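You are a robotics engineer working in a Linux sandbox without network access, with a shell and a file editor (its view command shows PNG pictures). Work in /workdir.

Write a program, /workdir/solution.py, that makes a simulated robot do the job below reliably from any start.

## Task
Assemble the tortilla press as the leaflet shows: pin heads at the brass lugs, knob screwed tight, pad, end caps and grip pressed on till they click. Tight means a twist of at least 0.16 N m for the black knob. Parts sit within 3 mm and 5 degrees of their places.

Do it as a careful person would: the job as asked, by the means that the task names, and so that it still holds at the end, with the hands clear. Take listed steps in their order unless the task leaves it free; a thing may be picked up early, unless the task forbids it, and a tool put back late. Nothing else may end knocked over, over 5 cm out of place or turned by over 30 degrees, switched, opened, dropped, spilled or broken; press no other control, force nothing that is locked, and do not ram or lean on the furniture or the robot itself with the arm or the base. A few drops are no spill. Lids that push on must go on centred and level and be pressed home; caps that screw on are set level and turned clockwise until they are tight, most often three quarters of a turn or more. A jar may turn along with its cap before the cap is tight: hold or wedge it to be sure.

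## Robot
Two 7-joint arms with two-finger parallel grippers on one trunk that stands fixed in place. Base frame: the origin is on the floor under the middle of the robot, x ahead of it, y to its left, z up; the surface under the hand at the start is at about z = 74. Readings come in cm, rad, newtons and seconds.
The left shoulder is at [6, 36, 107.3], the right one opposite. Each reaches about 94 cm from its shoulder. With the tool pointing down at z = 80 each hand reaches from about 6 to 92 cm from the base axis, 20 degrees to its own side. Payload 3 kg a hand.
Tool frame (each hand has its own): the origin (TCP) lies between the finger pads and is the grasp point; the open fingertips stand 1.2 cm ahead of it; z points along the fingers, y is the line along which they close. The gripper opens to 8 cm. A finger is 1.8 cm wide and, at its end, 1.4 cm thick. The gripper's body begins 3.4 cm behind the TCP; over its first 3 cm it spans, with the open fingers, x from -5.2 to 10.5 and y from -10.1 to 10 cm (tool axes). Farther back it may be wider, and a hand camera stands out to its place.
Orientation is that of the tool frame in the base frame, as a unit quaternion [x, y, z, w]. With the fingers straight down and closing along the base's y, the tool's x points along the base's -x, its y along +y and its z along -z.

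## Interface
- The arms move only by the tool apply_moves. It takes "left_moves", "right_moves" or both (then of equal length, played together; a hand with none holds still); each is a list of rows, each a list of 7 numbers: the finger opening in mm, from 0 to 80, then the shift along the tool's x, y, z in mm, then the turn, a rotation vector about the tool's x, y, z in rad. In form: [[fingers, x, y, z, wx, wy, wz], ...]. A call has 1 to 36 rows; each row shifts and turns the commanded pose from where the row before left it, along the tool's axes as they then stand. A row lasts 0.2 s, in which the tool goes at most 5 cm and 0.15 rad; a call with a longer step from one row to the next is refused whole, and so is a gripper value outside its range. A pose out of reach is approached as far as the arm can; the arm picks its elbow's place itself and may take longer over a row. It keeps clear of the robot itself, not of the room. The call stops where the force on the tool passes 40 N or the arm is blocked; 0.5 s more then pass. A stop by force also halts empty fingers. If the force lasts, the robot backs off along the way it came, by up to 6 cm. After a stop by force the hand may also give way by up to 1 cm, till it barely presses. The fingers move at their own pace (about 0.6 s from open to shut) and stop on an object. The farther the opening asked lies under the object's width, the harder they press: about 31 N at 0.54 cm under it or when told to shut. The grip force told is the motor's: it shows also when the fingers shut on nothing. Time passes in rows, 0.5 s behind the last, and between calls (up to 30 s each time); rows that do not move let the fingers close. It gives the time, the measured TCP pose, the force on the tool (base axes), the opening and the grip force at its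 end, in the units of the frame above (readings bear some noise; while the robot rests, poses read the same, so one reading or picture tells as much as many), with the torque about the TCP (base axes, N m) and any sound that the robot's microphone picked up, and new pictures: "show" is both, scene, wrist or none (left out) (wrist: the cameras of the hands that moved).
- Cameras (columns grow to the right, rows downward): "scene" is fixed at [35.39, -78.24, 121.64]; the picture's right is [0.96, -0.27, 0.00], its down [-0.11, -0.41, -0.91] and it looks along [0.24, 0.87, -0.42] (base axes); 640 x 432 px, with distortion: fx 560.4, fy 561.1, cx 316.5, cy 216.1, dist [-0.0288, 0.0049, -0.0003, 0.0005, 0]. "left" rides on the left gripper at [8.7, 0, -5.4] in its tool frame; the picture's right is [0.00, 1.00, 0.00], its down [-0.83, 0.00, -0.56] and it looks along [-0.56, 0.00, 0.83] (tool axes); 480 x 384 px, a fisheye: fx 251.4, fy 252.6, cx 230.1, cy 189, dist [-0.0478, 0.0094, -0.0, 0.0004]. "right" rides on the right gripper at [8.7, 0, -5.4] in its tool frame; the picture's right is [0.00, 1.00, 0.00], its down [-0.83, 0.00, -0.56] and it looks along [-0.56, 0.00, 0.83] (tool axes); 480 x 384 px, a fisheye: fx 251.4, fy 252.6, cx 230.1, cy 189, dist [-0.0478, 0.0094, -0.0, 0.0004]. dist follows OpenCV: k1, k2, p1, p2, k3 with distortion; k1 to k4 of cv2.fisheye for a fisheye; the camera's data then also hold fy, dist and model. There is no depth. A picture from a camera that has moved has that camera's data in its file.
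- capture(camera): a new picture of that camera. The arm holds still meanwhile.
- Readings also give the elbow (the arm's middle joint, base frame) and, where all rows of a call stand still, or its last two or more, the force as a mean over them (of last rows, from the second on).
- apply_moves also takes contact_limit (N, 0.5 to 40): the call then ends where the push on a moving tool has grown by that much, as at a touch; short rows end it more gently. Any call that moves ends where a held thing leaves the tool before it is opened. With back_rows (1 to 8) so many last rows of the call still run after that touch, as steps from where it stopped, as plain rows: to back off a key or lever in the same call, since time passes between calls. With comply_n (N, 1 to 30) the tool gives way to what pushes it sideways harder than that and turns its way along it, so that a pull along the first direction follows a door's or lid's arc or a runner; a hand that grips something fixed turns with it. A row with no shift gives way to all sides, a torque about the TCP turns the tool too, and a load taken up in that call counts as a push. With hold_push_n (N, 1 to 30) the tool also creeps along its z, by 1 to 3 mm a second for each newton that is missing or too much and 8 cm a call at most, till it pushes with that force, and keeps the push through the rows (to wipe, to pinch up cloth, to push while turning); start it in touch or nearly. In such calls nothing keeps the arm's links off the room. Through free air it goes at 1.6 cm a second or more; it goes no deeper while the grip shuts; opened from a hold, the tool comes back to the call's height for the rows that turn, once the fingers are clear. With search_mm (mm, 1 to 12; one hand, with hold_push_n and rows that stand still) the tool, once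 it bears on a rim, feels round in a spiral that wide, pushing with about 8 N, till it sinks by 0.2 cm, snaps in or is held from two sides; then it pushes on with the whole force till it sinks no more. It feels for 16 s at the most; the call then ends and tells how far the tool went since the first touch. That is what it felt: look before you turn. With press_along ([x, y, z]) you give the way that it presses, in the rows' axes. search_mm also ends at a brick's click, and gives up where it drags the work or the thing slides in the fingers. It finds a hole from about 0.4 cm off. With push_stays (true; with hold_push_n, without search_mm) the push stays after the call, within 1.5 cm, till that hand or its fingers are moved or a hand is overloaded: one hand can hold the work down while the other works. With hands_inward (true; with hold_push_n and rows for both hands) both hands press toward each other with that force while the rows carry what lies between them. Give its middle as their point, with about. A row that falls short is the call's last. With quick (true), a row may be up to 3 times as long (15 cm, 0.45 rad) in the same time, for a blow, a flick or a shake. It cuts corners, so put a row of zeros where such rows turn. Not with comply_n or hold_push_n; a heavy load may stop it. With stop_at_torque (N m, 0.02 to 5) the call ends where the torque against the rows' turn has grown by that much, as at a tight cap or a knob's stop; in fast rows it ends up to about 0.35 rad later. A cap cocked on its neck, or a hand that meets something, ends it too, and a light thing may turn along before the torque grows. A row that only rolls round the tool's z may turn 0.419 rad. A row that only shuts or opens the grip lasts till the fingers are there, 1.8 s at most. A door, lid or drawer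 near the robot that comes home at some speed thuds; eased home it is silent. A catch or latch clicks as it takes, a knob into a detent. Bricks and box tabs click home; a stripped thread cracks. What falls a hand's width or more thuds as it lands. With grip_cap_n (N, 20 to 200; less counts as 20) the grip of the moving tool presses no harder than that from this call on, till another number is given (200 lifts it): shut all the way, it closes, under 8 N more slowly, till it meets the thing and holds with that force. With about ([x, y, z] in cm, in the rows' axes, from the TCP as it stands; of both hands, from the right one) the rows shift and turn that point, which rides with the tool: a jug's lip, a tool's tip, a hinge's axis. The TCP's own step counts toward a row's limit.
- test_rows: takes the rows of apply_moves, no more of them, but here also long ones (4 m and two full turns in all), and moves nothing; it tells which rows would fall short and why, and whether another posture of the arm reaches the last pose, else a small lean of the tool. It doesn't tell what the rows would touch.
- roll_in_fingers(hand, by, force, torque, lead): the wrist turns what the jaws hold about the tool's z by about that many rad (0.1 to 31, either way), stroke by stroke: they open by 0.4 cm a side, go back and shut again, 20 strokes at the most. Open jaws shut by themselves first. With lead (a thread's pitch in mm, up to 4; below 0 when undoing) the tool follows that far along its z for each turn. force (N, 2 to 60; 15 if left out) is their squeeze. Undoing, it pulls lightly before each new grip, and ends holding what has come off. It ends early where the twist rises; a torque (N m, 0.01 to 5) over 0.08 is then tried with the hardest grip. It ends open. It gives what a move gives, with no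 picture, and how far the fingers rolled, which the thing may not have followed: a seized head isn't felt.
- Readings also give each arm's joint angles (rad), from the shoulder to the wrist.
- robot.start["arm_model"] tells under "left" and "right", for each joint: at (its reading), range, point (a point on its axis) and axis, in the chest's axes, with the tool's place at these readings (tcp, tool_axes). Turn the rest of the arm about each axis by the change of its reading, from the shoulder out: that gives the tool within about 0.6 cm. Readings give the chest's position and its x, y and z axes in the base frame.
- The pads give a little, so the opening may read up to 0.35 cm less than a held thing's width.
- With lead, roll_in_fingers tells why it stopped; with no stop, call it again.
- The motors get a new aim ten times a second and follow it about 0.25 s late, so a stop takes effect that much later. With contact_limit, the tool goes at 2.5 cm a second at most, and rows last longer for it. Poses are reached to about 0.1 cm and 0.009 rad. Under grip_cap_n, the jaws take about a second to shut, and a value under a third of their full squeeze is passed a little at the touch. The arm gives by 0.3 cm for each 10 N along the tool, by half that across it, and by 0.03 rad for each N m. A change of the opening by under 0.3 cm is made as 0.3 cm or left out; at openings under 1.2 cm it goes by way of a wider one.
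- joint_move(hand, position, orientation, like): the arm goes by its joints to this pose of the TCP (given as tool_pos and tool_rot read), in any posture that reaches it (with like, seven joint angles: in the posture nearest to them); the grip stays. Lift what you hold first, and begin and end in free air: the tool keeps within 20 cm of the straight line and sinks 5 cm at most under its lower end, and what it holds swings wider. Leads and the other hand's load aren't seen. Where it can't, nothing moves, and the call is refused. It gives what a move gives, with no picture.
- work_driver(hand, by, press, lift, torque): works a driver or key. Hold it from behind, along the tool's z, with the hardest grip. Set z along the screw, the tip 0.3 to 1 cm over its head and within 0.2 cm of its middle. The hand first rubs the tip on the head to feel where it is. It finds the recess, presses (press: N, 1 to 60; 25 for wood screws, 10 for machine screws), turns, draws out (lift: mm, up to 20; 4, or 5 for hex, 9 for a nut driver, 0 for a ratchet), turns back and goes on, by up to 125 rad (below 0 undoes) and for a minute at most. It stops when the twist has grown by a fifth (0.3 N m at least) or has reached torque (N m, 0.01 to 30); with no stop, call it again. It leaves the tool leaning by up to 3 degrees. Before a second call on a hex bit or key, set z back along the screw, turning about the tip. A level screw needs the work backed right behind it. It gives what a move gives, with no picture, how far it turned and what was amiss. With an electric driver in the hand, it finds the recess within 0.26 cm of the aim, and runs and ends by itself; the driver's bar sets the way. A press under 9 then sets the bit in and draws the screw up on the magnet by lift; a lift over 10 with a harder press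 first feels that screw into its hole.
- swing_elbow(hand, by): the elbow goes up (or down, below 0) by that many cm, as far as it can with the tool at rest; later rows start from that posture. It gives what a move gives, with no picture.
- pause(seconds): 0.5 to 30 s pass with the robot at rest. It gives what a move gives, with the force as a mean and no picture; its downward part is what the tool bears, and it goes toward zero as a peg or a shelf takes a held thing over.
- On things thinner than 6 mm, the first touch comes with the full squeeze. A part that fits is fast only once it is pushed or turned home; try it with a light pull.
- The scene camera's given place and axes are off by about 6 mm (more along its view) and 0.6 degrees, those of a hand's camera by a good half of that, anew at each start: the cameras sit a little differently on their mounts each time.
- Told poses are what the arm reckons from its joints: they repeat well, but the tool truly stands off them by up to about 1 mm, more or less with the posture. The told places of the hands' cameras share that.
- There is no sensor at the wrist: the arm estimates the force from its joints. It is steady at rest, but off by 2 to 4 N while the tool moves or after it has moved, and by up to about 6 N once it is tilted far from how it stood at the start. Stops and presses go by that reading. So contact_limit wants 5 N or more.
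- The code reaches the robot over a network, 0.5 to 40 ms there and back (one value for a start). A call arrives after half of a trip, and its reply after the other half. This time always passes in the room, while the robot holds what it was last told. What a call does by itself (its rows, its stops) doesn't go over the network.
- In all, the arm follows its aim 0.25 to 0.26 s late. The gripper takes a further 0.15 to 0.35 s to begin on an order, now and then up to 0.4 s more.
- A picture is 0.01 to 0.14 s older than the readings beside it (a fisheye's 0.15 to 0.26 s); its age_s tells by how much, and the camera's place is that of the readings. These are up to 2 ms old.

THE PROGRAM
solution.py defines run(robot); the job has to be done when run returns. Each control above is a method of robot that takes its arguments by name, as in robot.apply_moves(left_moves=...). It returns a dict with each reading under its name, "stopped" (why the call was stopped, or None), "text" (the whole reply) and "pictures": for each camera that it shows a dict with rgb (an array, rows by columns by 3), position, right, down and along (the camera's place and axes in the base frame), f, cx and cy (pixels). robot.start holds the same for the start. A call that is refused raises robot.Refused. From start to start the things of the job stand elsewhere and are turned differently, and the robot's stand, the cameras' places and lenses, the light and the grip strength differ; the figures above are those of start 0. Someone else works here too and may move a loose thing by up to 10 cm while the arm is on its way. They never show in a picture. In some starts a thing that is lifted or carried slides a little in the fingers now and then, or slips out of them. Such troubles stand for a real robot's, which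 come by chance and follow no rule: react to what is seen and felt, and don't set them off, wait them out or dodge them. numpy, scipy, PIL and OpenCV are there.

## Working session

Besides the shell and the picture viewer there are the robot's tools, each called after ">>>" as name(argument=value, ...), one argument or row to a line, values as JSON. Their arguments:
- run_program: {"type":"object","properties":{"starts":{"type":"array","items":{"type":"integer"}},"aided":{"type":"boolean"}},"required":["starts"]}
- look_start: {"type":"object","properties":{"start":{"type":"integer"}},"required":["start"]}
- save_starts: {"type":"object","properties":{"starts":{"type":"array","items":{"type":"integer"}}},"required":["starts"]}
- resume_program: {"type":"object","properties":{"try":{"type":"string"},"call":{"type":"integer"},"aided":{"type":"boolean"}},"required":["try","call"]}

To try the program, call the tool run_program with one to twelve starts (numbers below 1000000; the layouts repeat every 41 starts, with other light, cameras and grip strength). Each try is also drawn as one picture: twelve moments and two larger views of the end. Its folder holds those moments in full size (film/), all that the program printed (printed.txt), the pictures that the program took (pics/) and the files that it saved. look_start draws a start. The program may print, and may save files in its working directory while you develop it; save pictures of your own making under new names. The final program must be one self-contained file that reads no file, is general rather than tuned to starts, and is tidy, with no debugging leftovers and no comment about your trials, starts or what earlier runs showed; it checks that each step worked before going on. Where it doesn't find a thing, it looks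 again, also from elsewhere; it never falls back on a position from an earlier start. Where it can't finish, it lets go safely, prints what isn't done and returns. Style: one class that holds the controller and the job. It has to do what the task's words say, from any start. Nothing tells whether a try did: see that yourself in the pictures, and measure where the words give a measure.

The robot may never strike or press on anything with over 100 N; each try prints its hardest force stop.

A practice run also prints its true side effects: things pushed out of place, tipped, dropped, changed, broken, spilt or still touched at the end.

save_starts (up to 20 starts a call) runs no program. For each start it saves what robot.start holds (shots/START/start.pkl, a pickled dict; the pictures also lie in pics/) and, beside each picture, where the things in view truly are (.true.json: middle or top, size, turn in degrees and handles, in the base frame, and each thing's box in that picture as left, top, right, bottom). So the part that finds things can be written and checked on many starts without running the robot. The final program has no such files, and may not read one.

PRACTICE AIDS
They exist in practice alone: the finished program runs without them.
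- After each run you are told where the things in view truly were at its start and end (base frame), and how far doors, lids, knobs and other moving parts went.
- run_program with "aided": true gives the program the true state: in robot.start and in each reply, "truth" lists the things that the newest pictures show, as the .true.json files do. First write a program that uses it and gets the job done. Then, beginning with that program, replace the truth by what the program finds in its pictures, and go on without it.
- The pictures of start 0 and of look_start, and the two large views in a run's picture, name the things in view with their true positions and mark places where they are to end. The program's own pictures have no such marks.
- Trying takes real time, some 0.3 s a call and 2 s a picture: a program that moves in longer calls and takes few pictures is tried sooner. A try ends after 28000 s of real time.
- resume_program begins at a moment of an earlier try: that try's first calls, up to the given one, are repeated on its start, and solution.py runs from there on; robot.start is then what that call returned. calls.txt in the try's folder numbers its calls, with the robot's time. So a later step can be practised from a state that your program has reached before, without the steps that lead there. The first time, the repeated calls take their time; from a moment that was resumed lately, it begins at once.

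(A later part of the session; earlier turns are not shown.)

```bash
cd /workdir && wc -l src/*.py && awk 'length>120{print FILENAME":"FNR": "length}' src/*.py | head -50; cat mk.sh
```

```text
  261 src/a_geometry.py
  291 src/b_seeing.py
  240 src/c_planning.py
  762 src/d_job.py
 1554 total
src/a_geometry.py:47: 128
src/a_geometry.py:124: 128
src/a_geometry.py:125: 123
src/a_geometry.py:136: 129
src/a_geometry.py:151: 124
src/a_geometry.py:152: 124
src/a_geometry.py:208: 121
src/a_geometry.py:212: 133
src/a_geometry.py:226: 122
src/a_geometry.py:228: 122
src/a_geometry.py:231: 133
src/a_geometry.py:240: 122
src/b_seeing.py:162: 124
src/b_seeing.py:164: 125
src/b_seeing.py:220: 123
src/b_seeing.py:237: 127
src/b_seeing.py:238: 131
src/b_seeing.py:264: 125
src/c_planning.py:12: 127
src/c_planning.py:54: 123
src/c_planning.py:117: 124
src/c_planning.py:169: 121
src/c_planning.py:209: 125
src/c_planning.py:227: 125
src/c_planning.py:230: 128
src/c_planning.py:234: 125
src/d_job.py:93: 122
src/d_job.py:182: 121
src/d_job.py:183: 123
src/d_job.py:197: 123
src/d_job.py:221: 129
src/d_job.py:258: 122
src/d_job.py:305: 125
src/d_job.py:417: 127
src/d_job.py:425: 121
src/d_job.py:500: 123
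src/d_job.py:503: 121
#!/bin/bash
# ./mk.sh        -> clean solution.py ;  ./mk.sh dev [tail] -> with recorder ; always refreshes dev/sol.py for offline use
cd /workdir
cat src/*.py > dev/sol.py
if [ "$1" = dev ]; then cat dev/sol.py dev/tail.py ${2:+dev/$2.py} > solution.py; elif [ "$1" = clean ]; then cp dev/sol.py solution.py; fi
```

```bash
cd /workdir && cat src/a_geometry.py
```

```text
"""Assembles the tortilla press in the leaflet's order, guided by the two hand cameras.

Lengths are in cm and angles in degrees; a pose is a 4 x 4 matrix. Parts are found by fitting
their edges to the pictures. A step that goes wrong raises RuntimeError and is taken up again.
"""
from contextlib import suppress
from itertools import islice, product
from types import SimpleNamespace

import cv2
import numpy as np
from numpy.linalg import inv, norm
from scipy.spatial.transform import Rotation

X, Y, Z = range(3)


# ---------------------------------------------------------------- poses and solids

def unit(v):
    return v / (norm(v, axis=-1, keepdims=True) + 1e-12)


def shift(x=0.0, y=0.0, z=0.0):
    pose = np.eye(4)
    pose[:3, 3] = x, y, z
    return pose


def twist(vector):
    """The pose made of a shift and a rotation vector in rad."""
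    pose = shift(*vector[:3])
    pose[:3, :3] = Rotation.from_rotvec(vector[3:]).as_matrix()
    return pose


def untwist(pose):
    return np.r_[pose[:3, 3], Rotation.from_matrix(pose[:3, :3]).as_rotvec()]


def turn(axis, degrees):
    return twist(np.eye(6)[3 + axis] * np.radians(degrees))


def carry(pose, points):
    """Points of a frame in its parent's; a stack of poses gives a stack of point sets."""
    return np.asarray(points) @ pose[..., :3, :3].swapaxes(-1, -2) + (pose[:3, 3] if pose.ndim == 2 else pose[..., None, :3, 3])


def heading(pose):
    return np.degrees(np.arctan2(-pose[..., 0, 1], pose[..., 1, 1]))


def azimuth(way):
    return np.degrees(np.arctan2(way[..., Y], way[..., X]))


def level(pose, height):
    """An upright pose over the same spot that is turned the same way."""
    return shift(*pose[:2, 3], height) @ turn(Z, heading(pose))


def apart(a, b):
    return norm(a[:2, 3] - b[:2, 3])


def circle(radius, n, centre=(0, 0), phase=0.0):
    angles = (np.arange(n) + phase) * 2 * np.pi / n
    return np.array(centre) + radius * np.column_stack([np.cos(angles), np.sin(angles)])


def loft(axis, *sections):
    """A convex solid through (height, outline) sections that are stacked along an axis."""
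    return np.array([np.insert(np.array(outline, float), axis, h, axis=1) for h, outline in sections])


def rectangle(x0, x1, y0, y1):
    return [(x0, y0), (x1, y0), (x1, y1), (x0, y1)]


def prism(axis, outline, low, high):
    return loft(axis, (low, outline), (high, outline))


def box(x0, x1, y0, y1, z0, z1):
    return prism(Z, rectangle(x0, x1, y0, y1), z0, z1)


def lathe(axis, profile, n=24, centre=(0, 0)):
    return loft(axis, *[(h, circle(radius, n, centre)) for h, radius in profile])


def ring(axis, height, facing, radius, centre=(0, 0), n=16):
    """A round mark on a face, such as the rim of a hole."""
    return loft(axis, (height + 0.03 * facing, circle(radius, n, centre)))[0], np.eye(3)[axis] * facing


def make_shape(solids, rings=(), step=0.25):
    """Points along all edges, with the faces that meet there, and the solids' bounding planes. Very long edges
    count less, or they would drown out a part's ends."""
    edges, planes = [], []
    for index, solid in enumerate(solids):
        following = np.roll(solid, -1, axis=1)
        middles = (solid[:-1] + following[1:]) / 2
        sides = unit(np.cross(following[1:] - solid[:-1], solid[1:] - following[:-1]))
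        sides *= np.sign(((middles - solid.mean((0, 1))) * sides).sum(-1))[..., None]
        end = unit(np.cross(solid[0, 1] - solid[0, 0], solid[0, 2] - solid[0, 1]))
        end *= np.sign(end @ (solid[-1, 0] - solid[0, 0]))
        faces = np.concatenate([0 * sides[:1] - end, sides, 0 * sides[:1] + end])
        edges += [(solid, following, faces[:-1], faces[1:], index),
                  (solid[:-1], solid[1:], sides, np.roll(sides, 1, axis=1), index)]
        normals = np.vstack([-end, end, sides.reshape(-1, 3)])
        planes.append((normals, (normals * np.vstack([solid[0, 0], solid[-1, 0], middles.reshape(-1, 3)])).sum(1)))
    edges += [(rim, np.roll(rim, -1, axis=0), 0 * rim + facing, 0 * rim + facing, -1) for rim, facing in rings]
    start, stop, front, back = (np.vstack([edge[k].reshape(-1, 3) for edge in edges]) for k in range(4))
    owner = np.concatenate([np.full(edge[0].size // 3, edge[4]) for edge in edges])
    length = norm(stop - start, axis=1)
    count = np.maximum(1, np.round(length / step)).astype(int)
    of = np.repeat(np.arange(len(start)), count)
    along = np.concatenate([(np.arange(n) + 0.5) / n for n in count])
    centre = (start.min(0) + start.max(0)) / 2
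    return SimpleNamespace(
        points=start[of] + (stop - start)[of] * along[:, None], tangent=unit(stop - start)[of],
        length=(length / count)[of], stress=np.where(length > 15, 0.25, 1)[of], front=front[of], back=back[of], owner=owner[of],
        crease=(((front * back).sum(1) < 0.8) | (owner < 0))[of], planes=planes, solids=solids, rings=rings, corners=start,
        centre=centre, radius=norm(start - centre, axis=1).max())


def hidden(shape, points, eye, owner=None, grow=0.02):
    """Which of the points the shape hides from the eye; all in the shape's own frame."""
    result = np.zeros(len(points), bool)
    if (norm(np.cross(unit(points - eye), shape.centre - eye), axis=1) < shape.radius + grow).any():
        for index, (normals, offsets) in enumerate(shape.planes):
            rate = (eye - points) @ normals.T + 1e-9
            crossing = (offsets + grow - points @ normals.T) / rate
            enters, leaves = np.where(rate < 0, crossing, 0).max(1, initial=0), np.where(rate > 0, crossing, 1).min(1, initial=1)
            result |= (enters < leaves) & (owner != index)
    return result


def finger_shape(opening):
    """Both fingers in the tool frame."""
    def section(side, inner, outer):
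        return rectangle(-0.9, 0.9, side * (opening / 2 + inner), side * (opening / 2 + outer))
    pieces = (-0.6, (0, 1.45), 0.9, (0, 1.45)), (-2.2, (1.7, 3), -0.6, (0.7, 1.7)), (-3.4, (1.7, 3.1), -2.2, (1.7, 3))
    return make_shape([loft(Z, (low, section(side, *below)), (high, section(side, *above)))
                       for side in (-1, 1) for low, below, high, above in pieces], step=0.6)


# The edges of the open fingers that stand out best in the hand's own camera.
FINGER_EDGES = make_shape([], [(np.array(ends) * [1, side, 1], unit(np.array([1, 0, -1]))) for side in (-1, 1) for ends in (
    [(0.9, 4.12, 0.89), (0.9, 5.31, 0.89)], [(0.9, 4.91, -0.45), (0.9, 4.91, 0.75)], [(0.9, 5.42, -0.4), (0.9, 5.42, 0.75)],
    [(-0.86, 4.12, -0.59), (-0.86, 4.72, -0.59)], [(-0.66, 4.82, -0.59), (0.7, 4.82, -0.59)])])


# ---------------------------------------------------------------- the kit

TABLE, BOARD = 74.0, 75.4                # heights of the table top and of the board's top
BOARD_HALF = np.array([18.0, 41.0])
SLAB = make_shape([box(-18, 18, -41, 41, TABLE - BOARD, 0)], step=1.0)
LUG, LUG_SIDE = 10.4, 2.12               # a lug's distance from the base's middle, and its outer face
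SHORT, TALL = shift(-LUG, 0, 3.85), shift(LUG, 0, 6.6)
STUD = (-2.0, -5.2)
UPRIGHT = np.eye(4)
DOWN = turn(Y, 180)                      # the tool pointing down, its camera toward -x
FLIPS = np.array([DOWN, turn(Z, 180) @ DOWN])

# How a part's colour stands out from wood, as weights of log(G), log(R/G) and log(G/B).
RED, BLACK, WHITE = (0, 2.5, 0), (-1.3, -1.3, -0.4), (1, -1, -3)
STEEL, BROWN = (0, -2, -4), (-2, 3, 0)


def lugs_shape():
    solids, rings = [box(LUG - 0.75, LUG + 0.75, -0.86, 0.86, 2.15, 5.77)], []
    for x, _, z in (SHORT[:3, 3], TALL[:3, 3]):
        solids.append(box(np.sign(x) * 8, x + np.sign(x) * 1.18, -LUG_SIDE, LUG_SIDE, 1.2, 2.15))
        arch = [(x - 1.18, 2.15), (x + 1.18, 2.15), *circle(1.18, 24, (x, z + 0.03))[:13]]
        for side in (-1, 1):
            solids.append(prism(Y, arch, side * 0.86, side * LUG_SIDE))
            rings += [ring(Y, side * LUG_SIDE, side, 0.43, (x, z)), ring(Y, side * 0.86, -side, 0.43, (x, z))]
    return make_shape(solids, rings)


LUGS, DISC = lugs_shape(), make_shape([lathe(Z, [(1.2, 8.49), (2.15, 8.49)], 72)], [ring(Z, 2.38, 1, 8.23, n=72)])


def lid_shape():
    solids = [lathe(Z, [(0, 8.46), (0.76, 8.46)], 72), lathe(Z, [(0.76, 7.42), (1, 7.42)], 72),
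              box(-7, 7, -0.8, 0.8, 1, 2.75), box(1 - LUG, -7, -0.8, 0.8, 1, 2.18),
              prism(Y, circle(1.1, 24, (-LUG, 1.45)), -0.8, 0.8), lathe(Z, [(1, 0.3), (2.15, 0.3)], 16, STUD)]
    solids += [box(x - 0.22, x + 0.22, -0.8, 0.8, 2.75, 3.0) for x in (-2.33, 1.35)]
    return make_shape(solids, [ring(Y, side * 0.8, side, 0.43, (-LUG, 1.45)) for side in (-1, 1)])


def kind(shape, colour, outline, posts, rests, grasp=(0, 0, 0), width=0.0, yaws=(0, 180), even=False):
    """A kind of part. outline: its length and width from above; posts: (x, y, radius, top) of upright
    cylinders that hold it; rests: (height, roll, pitch) of the ways it may lie, the wanted one first;
    grasp: where the TCP takes it, width: the opening then, and yaws: the hand's turns on it, the best
    first; even: whether it is the same for all those turns."""
    return SimpleNamespace(
        shape=shape, colour=np.array(colour, np.float32), outline=outline, posts=np.array(posts, float), width=width,
        rests=[shift(z=height) @ turn(X, roll) @ turn(Y, pitch) for height, roll, pitch in rests], even=even,
        grasps=np.array([shift(*grasp) @ turn(Z, yaw) @ DOWN for yaw in yaws]))


KINDS = {
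    "base": kind(make_shape(LUGS.solids + DISC.solids, LUGS.rings + DISC.rings), STEEL, (16, 16),
                 [(0, 0, 8.5, 2.4)] + [(x, y, 1.7, z + 1.2) for x, _, z in (SHORT[:3, 3], TALL[:3, 3]) for y in (-1, 1)],
                 [(0, 0, 0)]),
    "lid": kind(lid_shape(), RED, (16, 16), [(0, 0, 8.5, 1)] + [(x, 0, 1.3, 3) for x in np.linspace(-LUG, 6, 6)],
                [(0, 0, 0)], (-0.6, 0, 2.3), 1.6),
    "pin": kind(make_shape([lathe(X, [(-1.12, 0.78), (-0.98, 0.89), (0, 0.89)]), lathe(X, [(0, 0.35), (5.33, 0.35), (5.77, 0.18)])]),
                STEEL, (7.4, 1.2), [(-0.5, 0, 1.1, 0.9), (2, 0, 0.8, 0.4), (4.8, 0, 1, 0.4)],
                [(1.6, 0, 0), (0.9, 0, 5.6)], (-0.95, 0, 0.62), 1.7),
    "cap": kind(make_shape([prism(X, circle(0.89, 6), -0.88, 0.88)], [ring(X, 0.88, 1, 0.4)], 0.15),
                BLACK, (2.1, 2.1), [(0, 0, 1.3, 0.8)], [(0.8, 0, 0), (0.9, 0, 90), (0.9, 0, -90)],
                (-0.15, 0, 0.68), 1.72, (180,)),
    "pad": kind(make_shape([box(-1.5, 1.5, -1.15, 1.15, 1.25, 1.8), box(-1.5, 1.5, -1.15, -0.85, 0, 1.25),
                            box(-1.5, 1.5, 0.85, 1.15, 0, 1.25)], step=0.2),
                WHITE, (3, 3), [(0, 0, 1.9, 1.8)], [(0, 0, 0), (1.15, 90, 0), (1.8, 180, 0), (1.5, 0, 90)],
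                (0, 0, 1.7), 2.25, even=True),
    "knob": kind(make_shape([lathe(Z, [(0.8, 1.55), (2.58, 1.55), (2.8, 1.4)]), lathe(Z, [(0, 1.0), (0.8, 1.0)])],
                            [ring(Z, 0, -1, 0.35)]),
                 BLACK, (3.4, 3.4), [(0, 0, 1.7, 2.8)], [(0, 0, 0), (1.57, 90, 0), (2.8, 180, 0)],
                 (0, 0, 2.0), 3.17, range(0, 360, 45), even=True),
    "lever": kind(make_shape([box(-7.4, 11.4, -0.8, 0.8, -0.8, 0.8), lathe(X, [(-11.4, 0.3), (-11, 0.55), (-7.4, 0.55)])],
                             [ring(Y, side * 0.8, side, 0.43, (LUG, 0)) for side in (-1, 1)]),
                  STEEL, (23, 1.8), [(x, 0, 1.1, 0.8) for x in np.linspace(-10.6, 10.6, 13)], [(0.8, 0, 0), (0.8, 90, 0)],
                  (3.0, 0, 0.55), 1.58),
    "grip": kind(make_shape([prism(X, circle(1.407, 8, phase=0.5), -4.25, 4.25)], [ring(X, 4.25, 1, 0.6)]),
                 BROWN, (8.8, 2.8), [(x, 0, 1.5, 1.3) for x in (-3.2, -1.1, 1.1, 3.2)], [(1.3, 0, 0), (4.25, 0, 90), (4.25, 0, -90)],
                 (0.5, 0, 0.3), 2.57),
}
CRADLE = np.array([(1.0, 0, 1.2, 0.2), (4.3, 0, 1.2, 0.2)])     # the posts on which a pin waits


def step(name, host, seat, way, entry, joint):
    """A step of the leaflet: the part goes along way, in its own axes, to the seat on its host. It first meets
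    the host entry cm before that; joint is that place. seat and joint are in the base's frame."""
    return SimpleNamespace(name=name, kind=KINDS[name], host=host, seat=seat, way=np.array(way), entry=entry, joint=joint)


def hinge(lug, roll):
    """The steps for a pin and its cap. Both are rolled about their axis, which keeps the fingers off the lid's rim."""
    return [step("pin", "base", lug @ shift(y=-LUG_SIDE) @ turn(Y, roll) @ turn(Z, 90), AHEAD, 5.8, lug),
            step("cap", "base", lug @ shift(0, 3.51, -0.07) @ turn(Y, roll) @ turn(Z, -90), AHEAD, 1.05, lug)]


AHEAD, BELOW = (1, 0, 0), (0, 0, -1)
LID, LEVER = shift(z=2.4), shift(z=6.6)
STEPS = [step("lid", "base", LID, BELOW, 2.3, SHORT),
         *hinge(SHORT, -7),
         step("pad", "lid", LID @ shift(-0.5, 0, 1.48), BELOW, 1.55, LID @ shift(-0.5, 0, 2.7)),
         step("knob", "lid", LID @ shift(*STUD, 1.45), BELOW, 0.6, LID @ shift(*STUD, 2)),
         step("lever", "base", LEVER, BELOW, 2.0, TALL),
         *hinge(TALL, 0),
         step("grip", "lever", LEVER @ shift(-11.65), AHEAD, 4.0, LEVER @ shift(-11.4))]
PLAY = {"lid": (4, 0, 2.7), "lever": (-6, 0, 0.4)}      # the parts that can swing a little, and where to pinch them
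BEHIND_HEAD = -9.9                       # how far before its seat a cap is when it has passed the pin's head
# How a second hand may stand behind the tall lugs; by leaning it makes room for the first.
BACKSTOPS = np.array([shift(LUG + 2.25, 0, 6.0) @ turn(X, roll) @ flip for roll in (0, -14, 14) for flip in FLIPS])
```

```bash
cd /workdir && cat src/b_seeing.py
```

```text
# ---------------------------------------------------------------- seeing

# How far a part may be from its guessed pose: cm along, then degrees about, three axes.
LYING, STANDING = (1, 1, 0.002, 0.01, 0.01, 8), (0.4, 0.4, 0.002, 0.01, 0.01, 0.6)
SWINGING, HELD = (0.2, 0.1, 0.002, 0.01, 0.01, 1.5), (0.03, 0.05, 0.3, 1, 3, 0.5)
LEANING = (1, 1, 0.7, 6, 6, 8)
# The share of its edges by which a part counts as found: beyond doubt, a small one, one on its seat, a big one.
PLAIN, SEEN, SHOWING, GLIMPSED = 0.45, 0.36, 0.3, 0.25


def make_view(picture, tool, mount, screens, hand):
    """A hand camera's picture, ready for measuring. screens are the (shape, pose) pairs that stand in its way."""
    rgb = picture["rgb"].astype(np.float32)
    red, green, blue = cv2.split(np.log(cv2.GaussianBlur(rgb, (0, 0), 0.8) + 6))
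    return SimpleNamespace(
        tool=tool, camera=tool @ mount, focal=np.array([picture["f"], picture["fy"]]), bend=[*picture["dist"][::-1], 1],
        centre=np.array([picture["cx"], picture["cy"]]), tints=cv2.merge([green, red - green, green - blue]),
        tones=cv2.GaussianBlur(np.sqrt(rgb + 8) * 16, (0, 0), 0.6), screens=list(screens), hand=hand, flows={},
        ignored=np.zeros(rgb.shape[:2], np.uint8))


def project(view, pose, points):
    """The pixels of points that are given in the frame pose."""
    points = carry(inv(view.camera) @ pose, points)
    radius = np.hypot(points[..., :1], points[..., 1:2]) + 1e-9
    angle = np.arctan2(radius, points[..., 2:])
    return points[..., :2] * angle * np.polyval(view.bend, angle ** 2) / radius * view.focal + view.centre


def in_frame(view, pixels):
    """Which pixels lie in the lens's circle and clear of the gripper's body."""
    offset = pixels - view.centre
    return ((norm(offset, axis=-1) < 232) & (offset[..., 1] < 168 - offset[..., 0] ** 2 / 1000)
            & (pixels.min(-1) > 5) & (pixels[..., 0] < view.tones.shape[1] - 6))


def sample(image, pixels, how=cv2.INTER_LINEAR):
    return cv2.remap(image, pixels.astype(np.float32), None, how)


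def cover(view, bodies, margin):
    """A mask of the pixels that the placed shapes take up."""
    mask = np.zeros(view.tones.shape[:2], np.uint8)
    for shape, pose in bodies:
        pixels = project(view, pose, shape.points).clip(-2000, 2000).astype(np.int32)
        for solid in range(len(shape.planes)):
            cv2.fillConvexPoly(mask, cv2.convexHull(pixels[shape.owner == solid]), 1)
    return cv2.dilate(mask, np.ones((2 * margin + 1,) * 2, np.uint8))


def outline(view, shape, pose, others=()):
    """The edge points of a placed shape that a view shows, with their pixels, normals and weights."""
    eye = carry(inv(pose), view.camera[:3, 3])
    ray = unit(eye - shape.points)
    front, back = (ray * shape.front).sum(1), (ray * shape.back).sum(1)
    rim = front * back < 0
    index = np.flatnonzero(rim | (shape.crease & (np.minimum(front, back) > 0.15)))
    index = index[in_frame(view, project(view, pose, shape.points[index]))]
    index = index[view.ignored[tuple(project(view, pose, shape.points[index]).round().astype(int).T[::-1])] == 0]
    index = index[~hidden(shape, shape.points[index], eye, shape.owner[index])]
    for other, other_pose in [*view.screens, *others]:
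        relative = inv(other_pose) @ pose
        index = index[~hidden(other, carry(relative, shape.points[index]), carry(relative, eye), grow=0.06)]
    points = shape.points[index]
    pixels = project(view, pose, points)
    stroke = project(view, pose, points + shape.tangent[index] * shape.length[index, None]) - pixels
    return SimpleNamespace(points=points, pixels=pixels, normals=unit(stroke[:, ::-1] * [-1, 1]),
                           crosswise=np.abs(shape.tangent[index, X]) < 0.7,
                           weights=norm(stroke, axis=1) * shape.stress[index] * np.where(rim[index], 1, 0.5))


def agreement(view, pixels, normals, blur):
    """From -1 to 1: how clearly the picture has an edge with these normals at these pixels."""
    if blur not in view.flows:
        smooth = cv2.GaussianBlur(view.tones, (0, 0), blur)
        across, down = cv2.Sobel(smooth, -1, 1, 0), cv2.Sobel(smooth, -1, 0, 1)
        xx, yy, xy = (across * across).sum(2), (down * down).sum(2), (across * down).sum(2)
        view.flows[blur] = cv2.merge([xx - yy, 2 * xy]) / (xx + yy + 6 * np.median(xx + yy))[..., None]
    doubled = np.column_stack([normals[:, 0] ** 2 - normals[:, 1] ** 2, 2 * normals.prod(1)])
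    return (sample(view.flows[blur], pixels) * doubled).sum(-1)


def snap(view, edge, reach):
    """How far along its normal each edge point finds the picture's edge, and how clear that is."""
    steps = np.arange(-reach - 1, reach + 1.1, 0.5)
    line = edge.pixels[:, None] + steps[:, None] * edge.normals[:, None]
    beside = edge.normals[:, None, ::-1] * [-1, 1]
    profile = sum(sample(view.tones, line + k * beside, cv2.INTER_CUBIC) for k in (-1, 0, 1))
    slope = norm(profile[:, 2:] - profile[:, :-2], axis=2)
    before, here, after, steps = slope[:, :-2], slope[:, 1:-1], slope[:, 2:], steps[2:-2]
    merit = ((here >= before) & (here > after)) * np.sqrt(here) * np.exp(-(steps / reach) ** 2)
    best = np.arange(len(merit)), merit.argmax(1)
    offset = steps[best[1]] + (before - after)[best] / np.minimum((before - 2 * here + after)[best], -1e-3) / 4
    found = edge.pixels + offset[:, None] * edge.normals
    return offset, agreement(view, found[None], edge.normals, 0.7)[0].clip(0) * (merit[best] > 0)


def adjust(views, shape, place, spread, others=(), reaches=(6, 4, 3, 2, 2)):
    """Finds the values that lay a shape's edges on the pictures. place(values, k) is the shape's pose
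    in view k; spread tells how far each value may plausibly lie from 0."""
    values, prior = np.zeros(len(spread)), np.diag(1 / np.square(spread))
    for reach in reaches:
        slopes, misses, weights = [np.zeros((0, len(spread)))], [[]], [[]]
        for k, view in enumerate(views):
            edge = outline(view, shape, place(values, k), others)
            if len(edge.points):
                offset, clarity = snap(view, edge, reach)
                moved = [project(view, place(values + step, k), edge.points) for step in np.eye(len(values)) * 1e-4]
                slopes.append(((np.array(moved) - edge.pixels) * edge.normals).sum(2).T / 1e-4)
                misses.append(offset)
                weights.append(clarity * edge.weights / 12)
        slopes, misses, weights = np.vstack(slopes), np.concatenate(misses), np.concatenate(weights)
        change = np.zeros(len(values))
        for _ in range(5):
            trusted = slopes.T * weights / (1 + ((misses - slopes @ change) * 4 / reach) ** 2)
            change = np.linalg.solve(trusted @ slopes + prior, trusted @ misses - prior @ values)
        values += change
    return values


def judge(views, shape, pose, others=()):
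    """A fit: the pose, the share of its edges that the pictures show, the evidence for it, and the share of its
    crosswise edges alone, which tells a long part from a mere line."""
    found, length = np.zeros((2, 2))
    for view in views:
        edge = outline(view, shape, pose, others)
        if len(edge.points):
            offset, clarity = snap(view, edge, 2)
            weights = np.array([edge.weights, edge.weights * edge.crosswise])
            found += weights @ (clarity * np.exp(-offset ** 2 / 3))
            length += weights.sum(1)
    share, ends = found / (length + 15)
    return SimpleNamespace(pose=pose, share=share, ends=ends, evidence=found[0] - 0.3 * length[0])


def refine(views, shape, pose, spread, pivot=None, others=()):
    """The fit near a pose. spread refers to the frame pivot, or else to the room's axes at the shape's middle."""
    pivot = shift(*carry(pose, shape.centre)) if pivot is None else pivot
    inner = inv(pivot) @ pose
    values = adjust(views, shape, lambda values, k: pivot @ twist(values) @ inner,
                    np.r_[spread[:3], np.radians(spread[3:])], others)
    return judge(views, shape, pivot @ twist(values) @ inner, others)


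def refit(views, shape, pose, rivals, spread, pivot=None, others=(), margin=1.2):
    """The fit near a pose, unless one near a rival pose is better by a margin."""
    same, *moved = (refine(views, shape, start, spread, pivot, others) for start in (pose, *rivals))
    best = max(moved, key=lambda fit: fit.share)
    return best if best.share > max(margin * same.share, GLIMPSED) else same


def search(views, shape, poses, moves, others=()):
    """Each pose shifted by that of the moves which suits the pictures best; the most promising first."""
    results = []
    for pose in poses:
        total, length = np.zeros(len(moves)), 15.0
        for view in views:
            edge = outline(view, shape, pose, others)
            if len(edge.points):
                slopes = np.array([project(view, shift(*step) @ pose, edge.points) - edge.pixels for step in np.eye(3) / 2])
                blur = np.clip(round(0.2 * np.median(norm(slopes, axis=2).max(0)), 0), 1, 2)
                total += agreement(view, edge.pixels + np.tensordot(moves * 2, slopes, 1), edge.normals, blur) @ edge.weights
                length += edge.weights.sum()
        results.append((total.max() / length, shift(*moves[total.argmax()]) @ pose))
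    return [pose for _, pose in sorted(results, key=lambda result: -result[0])]


def lattice(reach, step, axes=np.eye(3)[:2]):
    """Shifts on a grid that some axes span."""
    ticks = np.arange(-round(reach / step), round(reach / step) + 1) * step
    return np.array(list(product(ticks, repeat=len(axes)))) @ axes


def hunt(views, shape, pose, others):
    """The likeliest pose of a shape that may have been pushed a little."""
    centre = shift(*pose[:3, 3])
    turned = [centre @ turn(Z, yaw) @ inv(centre) @ pose for yaw in (0, -1.5, 1.5, -3, 3, -4.5, 4.5)]
    return search(views, shape, turned, lattice(1.2, 0.15), others)[0]


def fit_mount(picture, tool, hand):
    """How a camera truly sits in its tool's frame, judged by where it shows the open fingers."""
    told = np.eye(4)
    told[:3] = np.column_stack([picture[key] for key in ("right", "down", "along", "position")])
    views = [make_view(picture, UPRIGHT, inv(tool) @ told, [], hand)]
    rough = search(views, FINGER_EDGES, [UPRIGHT], lattice(1.3, 0.1, np.diag([1, 0.7, 1.1])))[0]
    fit = refine(views, FINGER_EDGES, rough, (0.3, 0.3, 0.3, 0.25, 0.25, 0.25), views[0].camera)
    return SimpleNamespace(pose=inv(fit.pose) @ views[0].camera, share=fit.share)


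def true_up(views, shape, pose):
    """The slight move of a camera on its tool that makes its views of a thing from opposite sides agree."""
    def place(values, k):
        return views[k].tool @ inv(twist(values[:6])) @ inv(views[k].tool) @ pose @ twist(values[6:])
    spread = np.r_[0.015, 0.015, 0.015, np.radians([0.2, 0.4, 0.2]), STANDING[:3], np.radians(STANDING[3:])]
    return twist(adjust(views, shape, place, spread, reaches=(6, 5, 4, 3, 2, 2))[:6])


def hole_ahead(views, shape, pose, others):
    """The pose of a cap or the grip, or that pose turned end for end if the other end looks more like a hole."""
    rim, facing = shape.rings[0]
    disc = np.array([rim * (1, size, size) for size in (0.3, 0.55, 0.8, 1.05)])
    contrasts = [[], []]
    for view in views:
        fitted = refine([view], shape, pose, LYING, others=others).pose
        for seen, way in zip(contrasts, (fitted, fitted @ turn(Z, 180))):
            if unit(carry(inv(way), view.camera[:3, 3]) - rim.mean(0)) @ facing > 0.2:
                seen.append(sample(view.tints, project(view, way, disc))[..., 0].std())
    return pose @ turn(Z, 180) if all(contrasts) and max(contrasts[1]) > 1.4 * max(contrasts[0]) else pose


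def spots(views, kind, frame, half, step, bodies=()):
    """The likeliest places for a kind of part in the plane of a frame, by its colour and size from above."""
    grid = np.stack(np.meshgrid(*(np.arange(-h, h, step) for h in half), [0], indexing="ij"), -1)[:, :, 0]
    total, weight = np.zeros((2, *grid.shape[:2]))
    for view in views:
        pixels = project(view, frame, grid)
        clear = in_frame(view, pixels) & (sample(cover(view, [*view.screens, *bodies], 2), pixels, cv2.INTER_NEAREST) == 0)
        if clear.any():
            tint = sample(view.tints, pixels) @ kind.colour
            nearness = clear * (30 / norm(carry(frame, grid) - view.camera[:3, 3], axis=-1)) ** 6
            total += nearness * (tint - np.median(tint[clear]))
            weight += nearness
    known, top = (weight > 0).astype(np.float32), (total / (weight + 1e-9)).astype(np.float32)
    length, width = kind.outline
    band = np.clip(width / 2, 0.8, 2.5)
    ticks = step * np.arange(-(count := int((np.hypot(length, width) / 2 + band) / step)), count + 1)
    offsets = np.stack(np.meshgrid(ticks, ticks, [0], indexing="ij"), -1)[:, :, 0]
    best = np.full(top.shape, -9.0)
    for yaw in np.linspace(0, 180, 1 + int(min(2 * (length - width) / band, 45)), endpoint=False):
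        u, v, _ = carry(turn(Z, -yaw), offsets).transpose(2, 0, 1)
        past_end, past_side = np.abs(u) - length / 2, np.abs(v) - width / 2
        outside = np.hypot(u, v) - width / 2 if length == width else np.maximum(past_end, past_side)
        sector = np.where(past_end > past_side, u > 0, 2 + (v > 0))
        zones = [(outside <= 0) & (outside > -2 * band)] + [(outside > 0) & (outside < band) & (sector == k) for k in range(4)]
        amounts, shares = (np.array([cv2.filter2D(image, -1, zone / zone.sum(), borderType=cv2.BORDER_CONSTANT) for zone in zones])
                           for image in (top, known))
        means = amounts / np.maximum(shares, 0.3)
        best = np.maximum(best, (means[0] - (means[1:].max(0) + means[1:].mean(0)) / 2) * shares[0].clip(0, 0.6) / 0.6)
    size = 2 * int(min(max(width, 0.4 * length), 10) / step / 2 + 2) + 1
    peaks = [tuple(peak) for peak in np.argwhere(best == cv2.dilate(best, np.ones((size, size))))]
    return sorted(((best[peak], carry(frame, grid[peak])) for peak in peaks), key=lambda spot: -spot[0])


def settle(views, kind, point, ground, others=()):
    """The best fit of a part that lies about at a point, among all its ways to lie and turn."""
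    shape, fits, size = kind.shape, [], min(kind.shape.radius, 15)
    eye = views[0].camera[:3, 3]
    for rest in kind.rests:
        centre = carry(rest, shape.centre)
        spot = shift(*eye + (point - eye) * (ground + centre - eye)[Z] / (point - eye)[Z])
        starts = [spot @ turn(Z, yaw) @ shift(*-centre) @ rest
                  for yaw in np.linspace(0, 360, int(max(18, 8 * size)), endpoint=False)]
        likely = search(views, shape, starts, lattice(1, 1 / 7) * (1.1 + 0.12 * size), others)
        fits += [refine(views, shape, pose, LYING, others=others) for pose in likely[:6 if size < 5 else 4]]
        if kind.outline[0] > 2 * kind.outline[1] and abs(rest[Z, X]) < 0.5:
            best = max(fits, key=lambda fit: fit.evidence).pose
            spot, along = shift(*carry(best, shape.centre)[:2], ground + centre[Z]), unit(best[:3, X] * [1, 1, 0])
            for yaw in (0, 180):
                way = spot @ turn(Z, azimuth(along) + yaw) @ shift(*-centre) @ rest
                way = search(views, shape, [way], lattice(0.45 * size, 0.1, along[None]), others)[0]
                fits += [refine(views, shape, pose, LYING, others=others) for pose in (way, hunt(views, shape, way, others))]
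    return max(fits, key=lambda fit: fit.evidence)


def apart_from(view, bodies):
    """The view without the edges that placed shapes account for."""
    ignored = view.ignored.copy()
    for shape, pose in bodies:
        edge = outline(view, shape, pose, [body for body in bodies if body[0] is not shape])
        for x, y in edge.pixels.round().astype(int):
            cv2.circle(ignored, (x, y), 3, 1, -1)
    return SimpleNamespace(**{**vars(view), "ignored": ignored})


def prop_up(views, kind, point, others):
    """The best fit of a fallen part at a point: it may lean on something, or lie on the press."""
    shape, rough = kind.shape, settle(views[:1], kind, point, BOARD + 1.5, others).pose
    centred = turn(Z, -heading(rough)) @ shift(*-carry(rough, shape.centre)) @ rough
    tilts = np.degrees(np.arcsin(np.linspace(0.2, 1, 5) * min(3 / shape.radius, 0.65)))
    ways = [(turn(Z, way) @ turn(Y, tilt) @ turn(Z, -way), BOARD) for way in range(0, 360, 45) for tilt in tilts]
    ways += [(UPRIGHT, BOARD + height) for height in (2.4, 3.4)]
    starts = []
    for (lean, ground), flip, yaw in product(ways, (0, 180), (-11, 0, 11)):
        pose = turn(Z, heading(rough) + flip + yaw) @ lean @ centred
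        starts.append(shift(*point[:2], ground - carry(pose, shape.corners)[:, Z].min()) @ pose)
    likely = search(views, shape, starts, lattice(1, 0.1) * (1.3 + 0.17 * shape.radius), others)
    fits = [refine(views, shape, pose, LEANING, others=others) for pose in likely[:8]]
    return max((refine(views, shape, fit.pose, LEANING, others=others) for fit in fits), key=lambda fit: fit.evidence)
```

```bash
cd /workdir && cat src/c_planning.py
```

```text
# ---------------------------------------------------------------- reach and room

SIDE = {"left": 1, "right": -1}
OTHER = {"left": "right", "right": "left"}
SHOULDER = {hand: np.array([6.0, 36.0 * side, 107.3]) for hand, side in SIDE.items()}
PARK = {hand: shift(38, 36 * side, 103) @ DOWN for hand, side in SIDE.items()}
GAPE = 1.5                               # how much wider than a part the fingers come down on it
TOO_HARD = 10.0                          # the effort of a pose that can't be had
CAMERA_EDGE = [(10.2, -1.5, -4.4), (10.2, 1.5, -4.4)]
PIN_PINCHES = [(shift(2.2, 0, 0.75), 0.7, 1.0), (shift(4.2, 0, 0.95), 0.7, 1.2), (shift(2.3, 0, 0.75) @ turn(Z, 90), 6.8, 1.5),
               *((shift(-0.6, 0, 0.6) @ turn(Z, yaw), 1.7, 1.3) for yaw in (-35, 35))]


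def arm_line(hand, tools):
    """From the shoulder to the wrist."""
    return tools[..., :3, 3] - 21 * tools[..., :3, 2] - SHOULDER[hand]


def bearing(hand, tools):
    return azimuth(arm_line(hand, tools))


def wrist_roll(hand, tools):
    """The last joint's turn from the middle of its range. The nearer the wrist is, the steeper the forearm."""
    line = arm_line(hand, tools) * [1, 1, 0]
    forearm = unit(line) - [0, 0, 1] * (100 - norm(line, axis=-1, keepdims=True)) / 45
    return (azimuth(-(forearm[..., None] * tools[..., :3, :3]).sum(-2)) + 45 * SIDE[hand] + 180) % 360 - 180


def posture(hand, tool):
    """Joint angles to aim at: the elbow up, and never farther out than the shoulder. Close by, the upper arm leans
    back, and then it has to lean inward too."""
    across, line = -SIDE[hand] * np.radians(bearing(hand, tool)), arm_line(hand, tool)
    far, near = np.clip([(norm(line) - 40) / 15, (39 - norm(line)) / 4], 0, 1)
    swing = far * max(across, 0) - near * max(0.7 - across, 0)
    sideways = -SIDE[hand] * np.cross(unit(line), tool[:3, Z])[Z]
    return [swing, 0, across - swing, 2, 1.4 * sideways, 0.6, np.radians(SIDE[hand] * wrist_roll(hand, tool) - 45)]


def berth(hand, tools, others):
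    """How far the other wrist stays from this arm, seen from above; below 0 where they cross."""
    own, other = arm_line(hand, tools)[..., :2], arm_line(hand, others)[..., :2]
    way = unit(own)
    aside = SIDE[hand] * (way[..., 1] * other[..., 0] - way[..., 0] * other[..., 1])
    beyond = ((other - own) * way).sum(-1)
    return np.where(beyond > 0, np.hypot(aside, beyond), aside)


def hand_balls(opening):
    """(x, y, z, radius) of balls that stand for the gripper, its camera, its fingers and the wrist."""
    return np.array([(0, y, -5.9, 2.5) for y in np.linspace(-7.6, 7.6, 5)] + [(-3, 0, -6.6, 2.4), (8.4, 0, -6.3, 2.4)]
                    + [(0, side * (opening / 2 + out), z, 1.1) for side in (-1, 1) for out, z in ((0.7, 0.1), (2.2, -2.2))]
                    + [(0, 0, -14, 5.5), (-8.8, 0, -21, 7)])


def price(*strains):
    """Turns strains, 0 at ease and 1 at a limit, into an effort."""
    strain = np.max(np.broadcast_arrays(0, *strains), axis=0)
    return np.where(strain > 1, TOO_HARD + 2 * strain, strain ** 2)


def effort(hand, tools, board, others=None):
    """How near tool poses come to the arm's limits, to the other arm, to the wall at the board's left and to the
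    leaflet, which leans away behind the board."""
    others, wanted = (PARK[OTHER[hand]], 19) if others is None else (others, 24.5)
    reach = norm(arm_line(hand, tools), axis=-1)
    between = np.minimum(berth(hand, tools, others), berth(OTHER[hand], others, tools))
    balls = carry(inv(board) @ tools, hand_balls(0)[:7, :3])
    overhang = (balls[..., X] - 0.45 * balls[..., Z]).max(-1) - BOARD_HALF[X]
    roll = np.abs(wrist_roll(hand, tools))
    outward = np.degrees(np.arcsin((tools[..., :2, 2] * unit(arm_line(hand, tools)[..., :2])).sum(-1)))
    return price((reach - 72) / 7, (38 - reach) / 8, (outward + 24 - reach) / 18, (roll - 120) / 32, roll / 600,
                 (wanted - between) / 5, (overhang + 2) / 2.5, (balls[..., Y].max(-1) - 53) / 4)


def within_reach(hand, tool):
    """A pose like this upright one that the arm takes with ease."""
    line = tool[:2, 3] - SHOULDER[hand][:2]
    tool = shift(*line * (np.clip(norm(line), 34, 75) / norm(line) - 1)) @ tool
    roll = wrist_roll(hand, tool)
    return tool @ turn(Z, roll - np.clip(roll, -145, 145))


def posts_at(posts, pose):
    """Posts in the parent frame of a pose; the pose may be tipped over."""
    tops = carry(pose, posts[:, [0, 1, 3]])[:, Z] + posts[:, 2] * norm(pose[Z, :2])
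    return np.column_stack([carry(pose, posts[:, [0, 1, 3]] * [1, 1, 0.5])[:, :2], posts[:, 2], tops])


def crowding(tools, opening, posts):
    """The effort of keeping the hand clear of posts."""
    balls = hand_balls(opening)
    centres, gaps = carry(tools, balls[:, :3]), np.inf
    for x, y, radius, top in posts:
        aside, above = np.hypot(centres[..., X] - x, centres[..., Y] - y) - radius, centres[..., Z] - top
        gaps = np.minimum(gaps, np.hypot(aside.clip(0), above.clip(0)) + np.maximum(aside, above).clip(None, 0))
    return price((1.2 - (gaps - balls[:, 3]).min(-1)) / 1.1)


def elbow_room(own, poses, posts):
    """The least gap, seen from above, between a part's posts at these poses and other posts."""
    centres, gaps = carry(poses, own[:, :3] * [1, 1, 0]), np.inf
    for x, y, radius, _ in posts:
        gaps = np.minimum(gaps, np.hypot(centres[..., X] - x, centres[..., Y] - y) - radius)
    return (gaps - own[:, 2]).min(-1)


def inset(board, points):
    """How far points lie inside the board's edge."""
    return (BOARD_HALF - np.abs(carry(inv(board), points)[..., :2])).min(-1)


def on_table(board, point, kind):
    """Whether a kind of part could lie at a point: before the leaflet and, if it is big, on the board."""
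    return abs(carry(inv(board), point)[X] + 2) < BOARD_HALF[X] + 3 and inset(board, point) > min(kind.shape.radius - 12, 0)


def rest_of(part):
    """The way to lie flat that is nearest to how a part lies or leans."""
    return max(part.kind.rests, key=lambda rest: rest[Z, :3] @ part.pose[Z, :3])


def right_side_up(part):
    return rest_of(part)[Z, Z] > 0.9


def lies_flat(part, board):
    """Whether a part lies level on the board, well inside its edge."""
    rest = rest_of(part)
    return (rest[Z, :3] @ part.pose[Z, :3] > 0.995 and abs(part.pose[Z, 3] - BOARD - rest[Z, 3]) < 0.5
            and inset(board, carry(part.pose, part.kind.shape.centre)) > 1.5)


def pinches(part):
    """(hub, width, effort) for the ways to pinch a part, the best first: the fingers close along the hub's y. One
    that is small or lies wrong is pinched by its middle, across or along its top; or askew, or by its top alone."""
    if part.kind.shape.radius > 3 and right_side_up(part):
        found = [(part.kind.grasps[0] @ inv(DOWN), part.kind.width, 0)]
        return found + PIN_PINCHES * (part.name == "pin")
    top, found = part.pose[:3, Z if abs(part.pose[Z, Z]) < 0.7 else Y], []
    for depth, yaw in product((1.7, -0.45), (0, 90, 30, 60, 120, 150)):
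        frame = inv(part.pose) @ shift(*carry(part.pose, part.kind.shape.centre)) @ turn(Z, azimuth(top) + yaw)
        corners = carry(inv(frame), part.kind.shape.corners)
        hub = frame @ shift(0.25, 0, max(corners[:, Z].min() + 1.5, corners[:, Z].max() - depth))
        found.append((hub, np.ptp(corners[:, Y]), 0.4 * (yaw > 0) + 0.8 * (depth < 0) + 1.2 * (yaw % 90 > 0)))
    return [(hub, width, extra) for hub, width, extra in found if width < 6]


def handles(part):
    """The ways to take a part just to move it. Off its middle, or leaning, the hand gets at it in tight places."""
    slides = (0, -1.7, 1.3, -3.6, 2.8) if part.name in ("grip", "lever") else (0, -0.7, 0.4)
    return [SimpleNamespace(grasps=hub @ shift(slide, 0, -0.7) @ turn(Y, lean) @ shift(z=0.7 + abs(lean) / 120) @ FLIPS,
                            width=width, extra=extra + 0.5 * abs(slide) ** 0.5 + abs(lean) / 30)
            for hub, width, extra in pinches(part) for slide, lean in product(slides, (0, -20, 20, -40, 40))]


def stubbing(tools, opening, board):
    """Whether a fingertip, an end of the gripper or its camera would hit the board or the table."""
    ends = np.array([(0.9, opening / 2 + 1.45, 1.2), (3, 10, -3.4)])
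    corners = carry(tools, np.vstack([CAMERA_EDGE, *(ends * (x, y, 1) for x, y in product((-1, 1), repeat=2))]))
    return (corners[..., Z] < np.where(inset(board, corners) > -0.2, BOARD, TABLE) + 0.05).any(-1)


def taking(kind, poses, board, posts, frames=UPRIGHT):
    """The efforts [..., hand, grasp] of picking a part up at these poses. The posts are given in frames."""
    tools, opening = poses[..., None, :, :] @ kind.grasps, min(kind.width + GAPE, 8.0)
    cramped = crowding(inv(frames)[..., None, :, :] @ tools, opening, posts) + price(2 * stubbing(tools, opening, board))
    return np.stack([effort(hand, tools, board) + cramped for hand in SIDE], -2)


def backing(hand, presses, board, others):
    """The efforts [..., stop] of standing behind the press while the other hand pushes from the poses others."""
    return effort(hand, presses[..., None, :, :] @ BACKSTOPS, board, others) + np.abs(BACKSTOPS[:, Y, Z])


def seating(step, presses, board):
    """The efforts [..., hand, grasp] of doing a step on the press at these poses."""
    backs = BEHIND_HEAD if step.name == "cap" else 0, step.entry + 1.5
    ends = [presses[..., None, :, :] @ (step.seat @ shift(*-step.way * back) @ step.kind.grasps) for back in backs]
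    efforts = []
    for hand in SIDE:
        efforts.append(np.maximum(*(effort(hand, tools, board) for tools in ends)))
        if step.name == "grip":
            efforts[-1] += backing(OTHER[hand], presses, board, ends[0][..., :1, :, :]).min(-1, keepdims=True)
    return np.stack(efforts, -2) + (0 if step.kind.even else 0.3 * np.arange(len(step.kind.grasps)))


def pairing(kind, take, seat):
    """The efforts [..., hand, grasp] of taking a part and seating it with that same hold."""
    return take + (seat.min(-1, keepdims=True) if kind.even else seat)


def job_effort(presses, board, loose, done):
    """The effort of the steps that aren't done, with the base at these poses; a part may be put down on the way
    and taken anew."""
    own = np.vstack([KINDS["base"].posts] + [posts_at(step.kind.posts, step.seat) for step in STEPS if step.way[Z]])
    total, waiting = 0.0, list(loose)
    for step in STEPS[done:]:
        seat = seating(step, presses, board)
        part = next((part for part in waiting if part.name == step.name), None)
        if part is None:
            total += seat.min((-1, -2))
            continue
        waiting = [other for other in waiting if other is not part]
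        take = taking(step.kind, level(part.pose, BOARD + step.kind.rests[0][Z, 3]), board, own, presses)
        handover = 4.0 if step.name == "lid" else 1.2
        total += np.minimum(pairing(step.kind, take, seat).min((-1, -2)), take.min((-1, -2)) + seat.min((-1, -2)) + handover)
    return total


def plan_drag(press, board, loose, posts, done):
    """The best way to move the base, if any is worth it: a hand lifts a free pair of lugs a little, swings the base
    about the far foot, pulls or pushes it along and swings it again. Gives the hand, its grasp and the poses.
    These end early in a long pull, as the lugs creep in the fingers."""
    angles, lengths, own = np.arange(7) * 15, np.arange(9) * 2.0, KINDS["base"].posts
    pulls = np.array([[shift(sign * length) for length in lengths] for sign in (1, -1)])
    least, plan = job_effort(press, board, loose, done), None
    bother = 2.5 if least < TOO_HARD else 0.2
    for lug in [SHORT] * (done == 0) + [TALL] * (done <= 6):
        foot = shift(-lug[X, 3])
        swings = np.array([[foot @ turn(Z, sign * angle) @ inv(foot) for angle in angles] for sign in (1, -1)])
        poses = press @ swings[:, :, None, None, None, None] @ pulls[:, :, None, None] @ swings
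        _, first, _, pull, _, second = np.indices(poses.shape[:-2])
        footing, room = inset(board, (poses @ foot)[..., :3, 3]), elbow_room(own, poses, posts)
        barred = (room < min(2.0, room.flat[0] - 0.1)) | (footing < np.where(first + second, 1.0, min(1.0, footing.flat[0])))
        standing = ~barred & (inset(board, carry(poses, [(-LUG, 0, 0), (LUG, 0, 0)])).min(-1) > 1.5)
        totals = np.full(barred.shape, np.inf)
        totals[standing] = job_effort(poses[standing], board, loose, done) + (bother + 0.08 * (first + pull + second))[standing]
        for hand, grasp in product(SIDE, shift(lug[X, 3], 0, lug[Z, 3] - 1.85) @ FLIPS):
            efforts = effort(hand, poses @ grasp, board) + TOO_HARD * barred
            worst = np.maximum(np.maximum(np.maximum.accumulate(efforts[:, :, :1, :1, :1, :1], 1),
                                          np.maximum.accumulate(efforts[..., :1, :1], 3)), np.maximum.accumulate(efforts, 5))
            costs = np.where(worst < TOO_HARD, totals + worst, np.inf)
            if costs.min() < least:
                a, i, b, j, c, k = np.unravel_index(costs.argmin(), costs.shape)
                path = [*poses[a, :i, 0, 0, 0, 0], *poses[a, i, b, :j, 0, 0], *poses[a, i, b, j, c, :k + 1]]
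                least, plan = costs.min(), (hand, grasp, path if j < 4 else path[:i + 4])
    return plan
```

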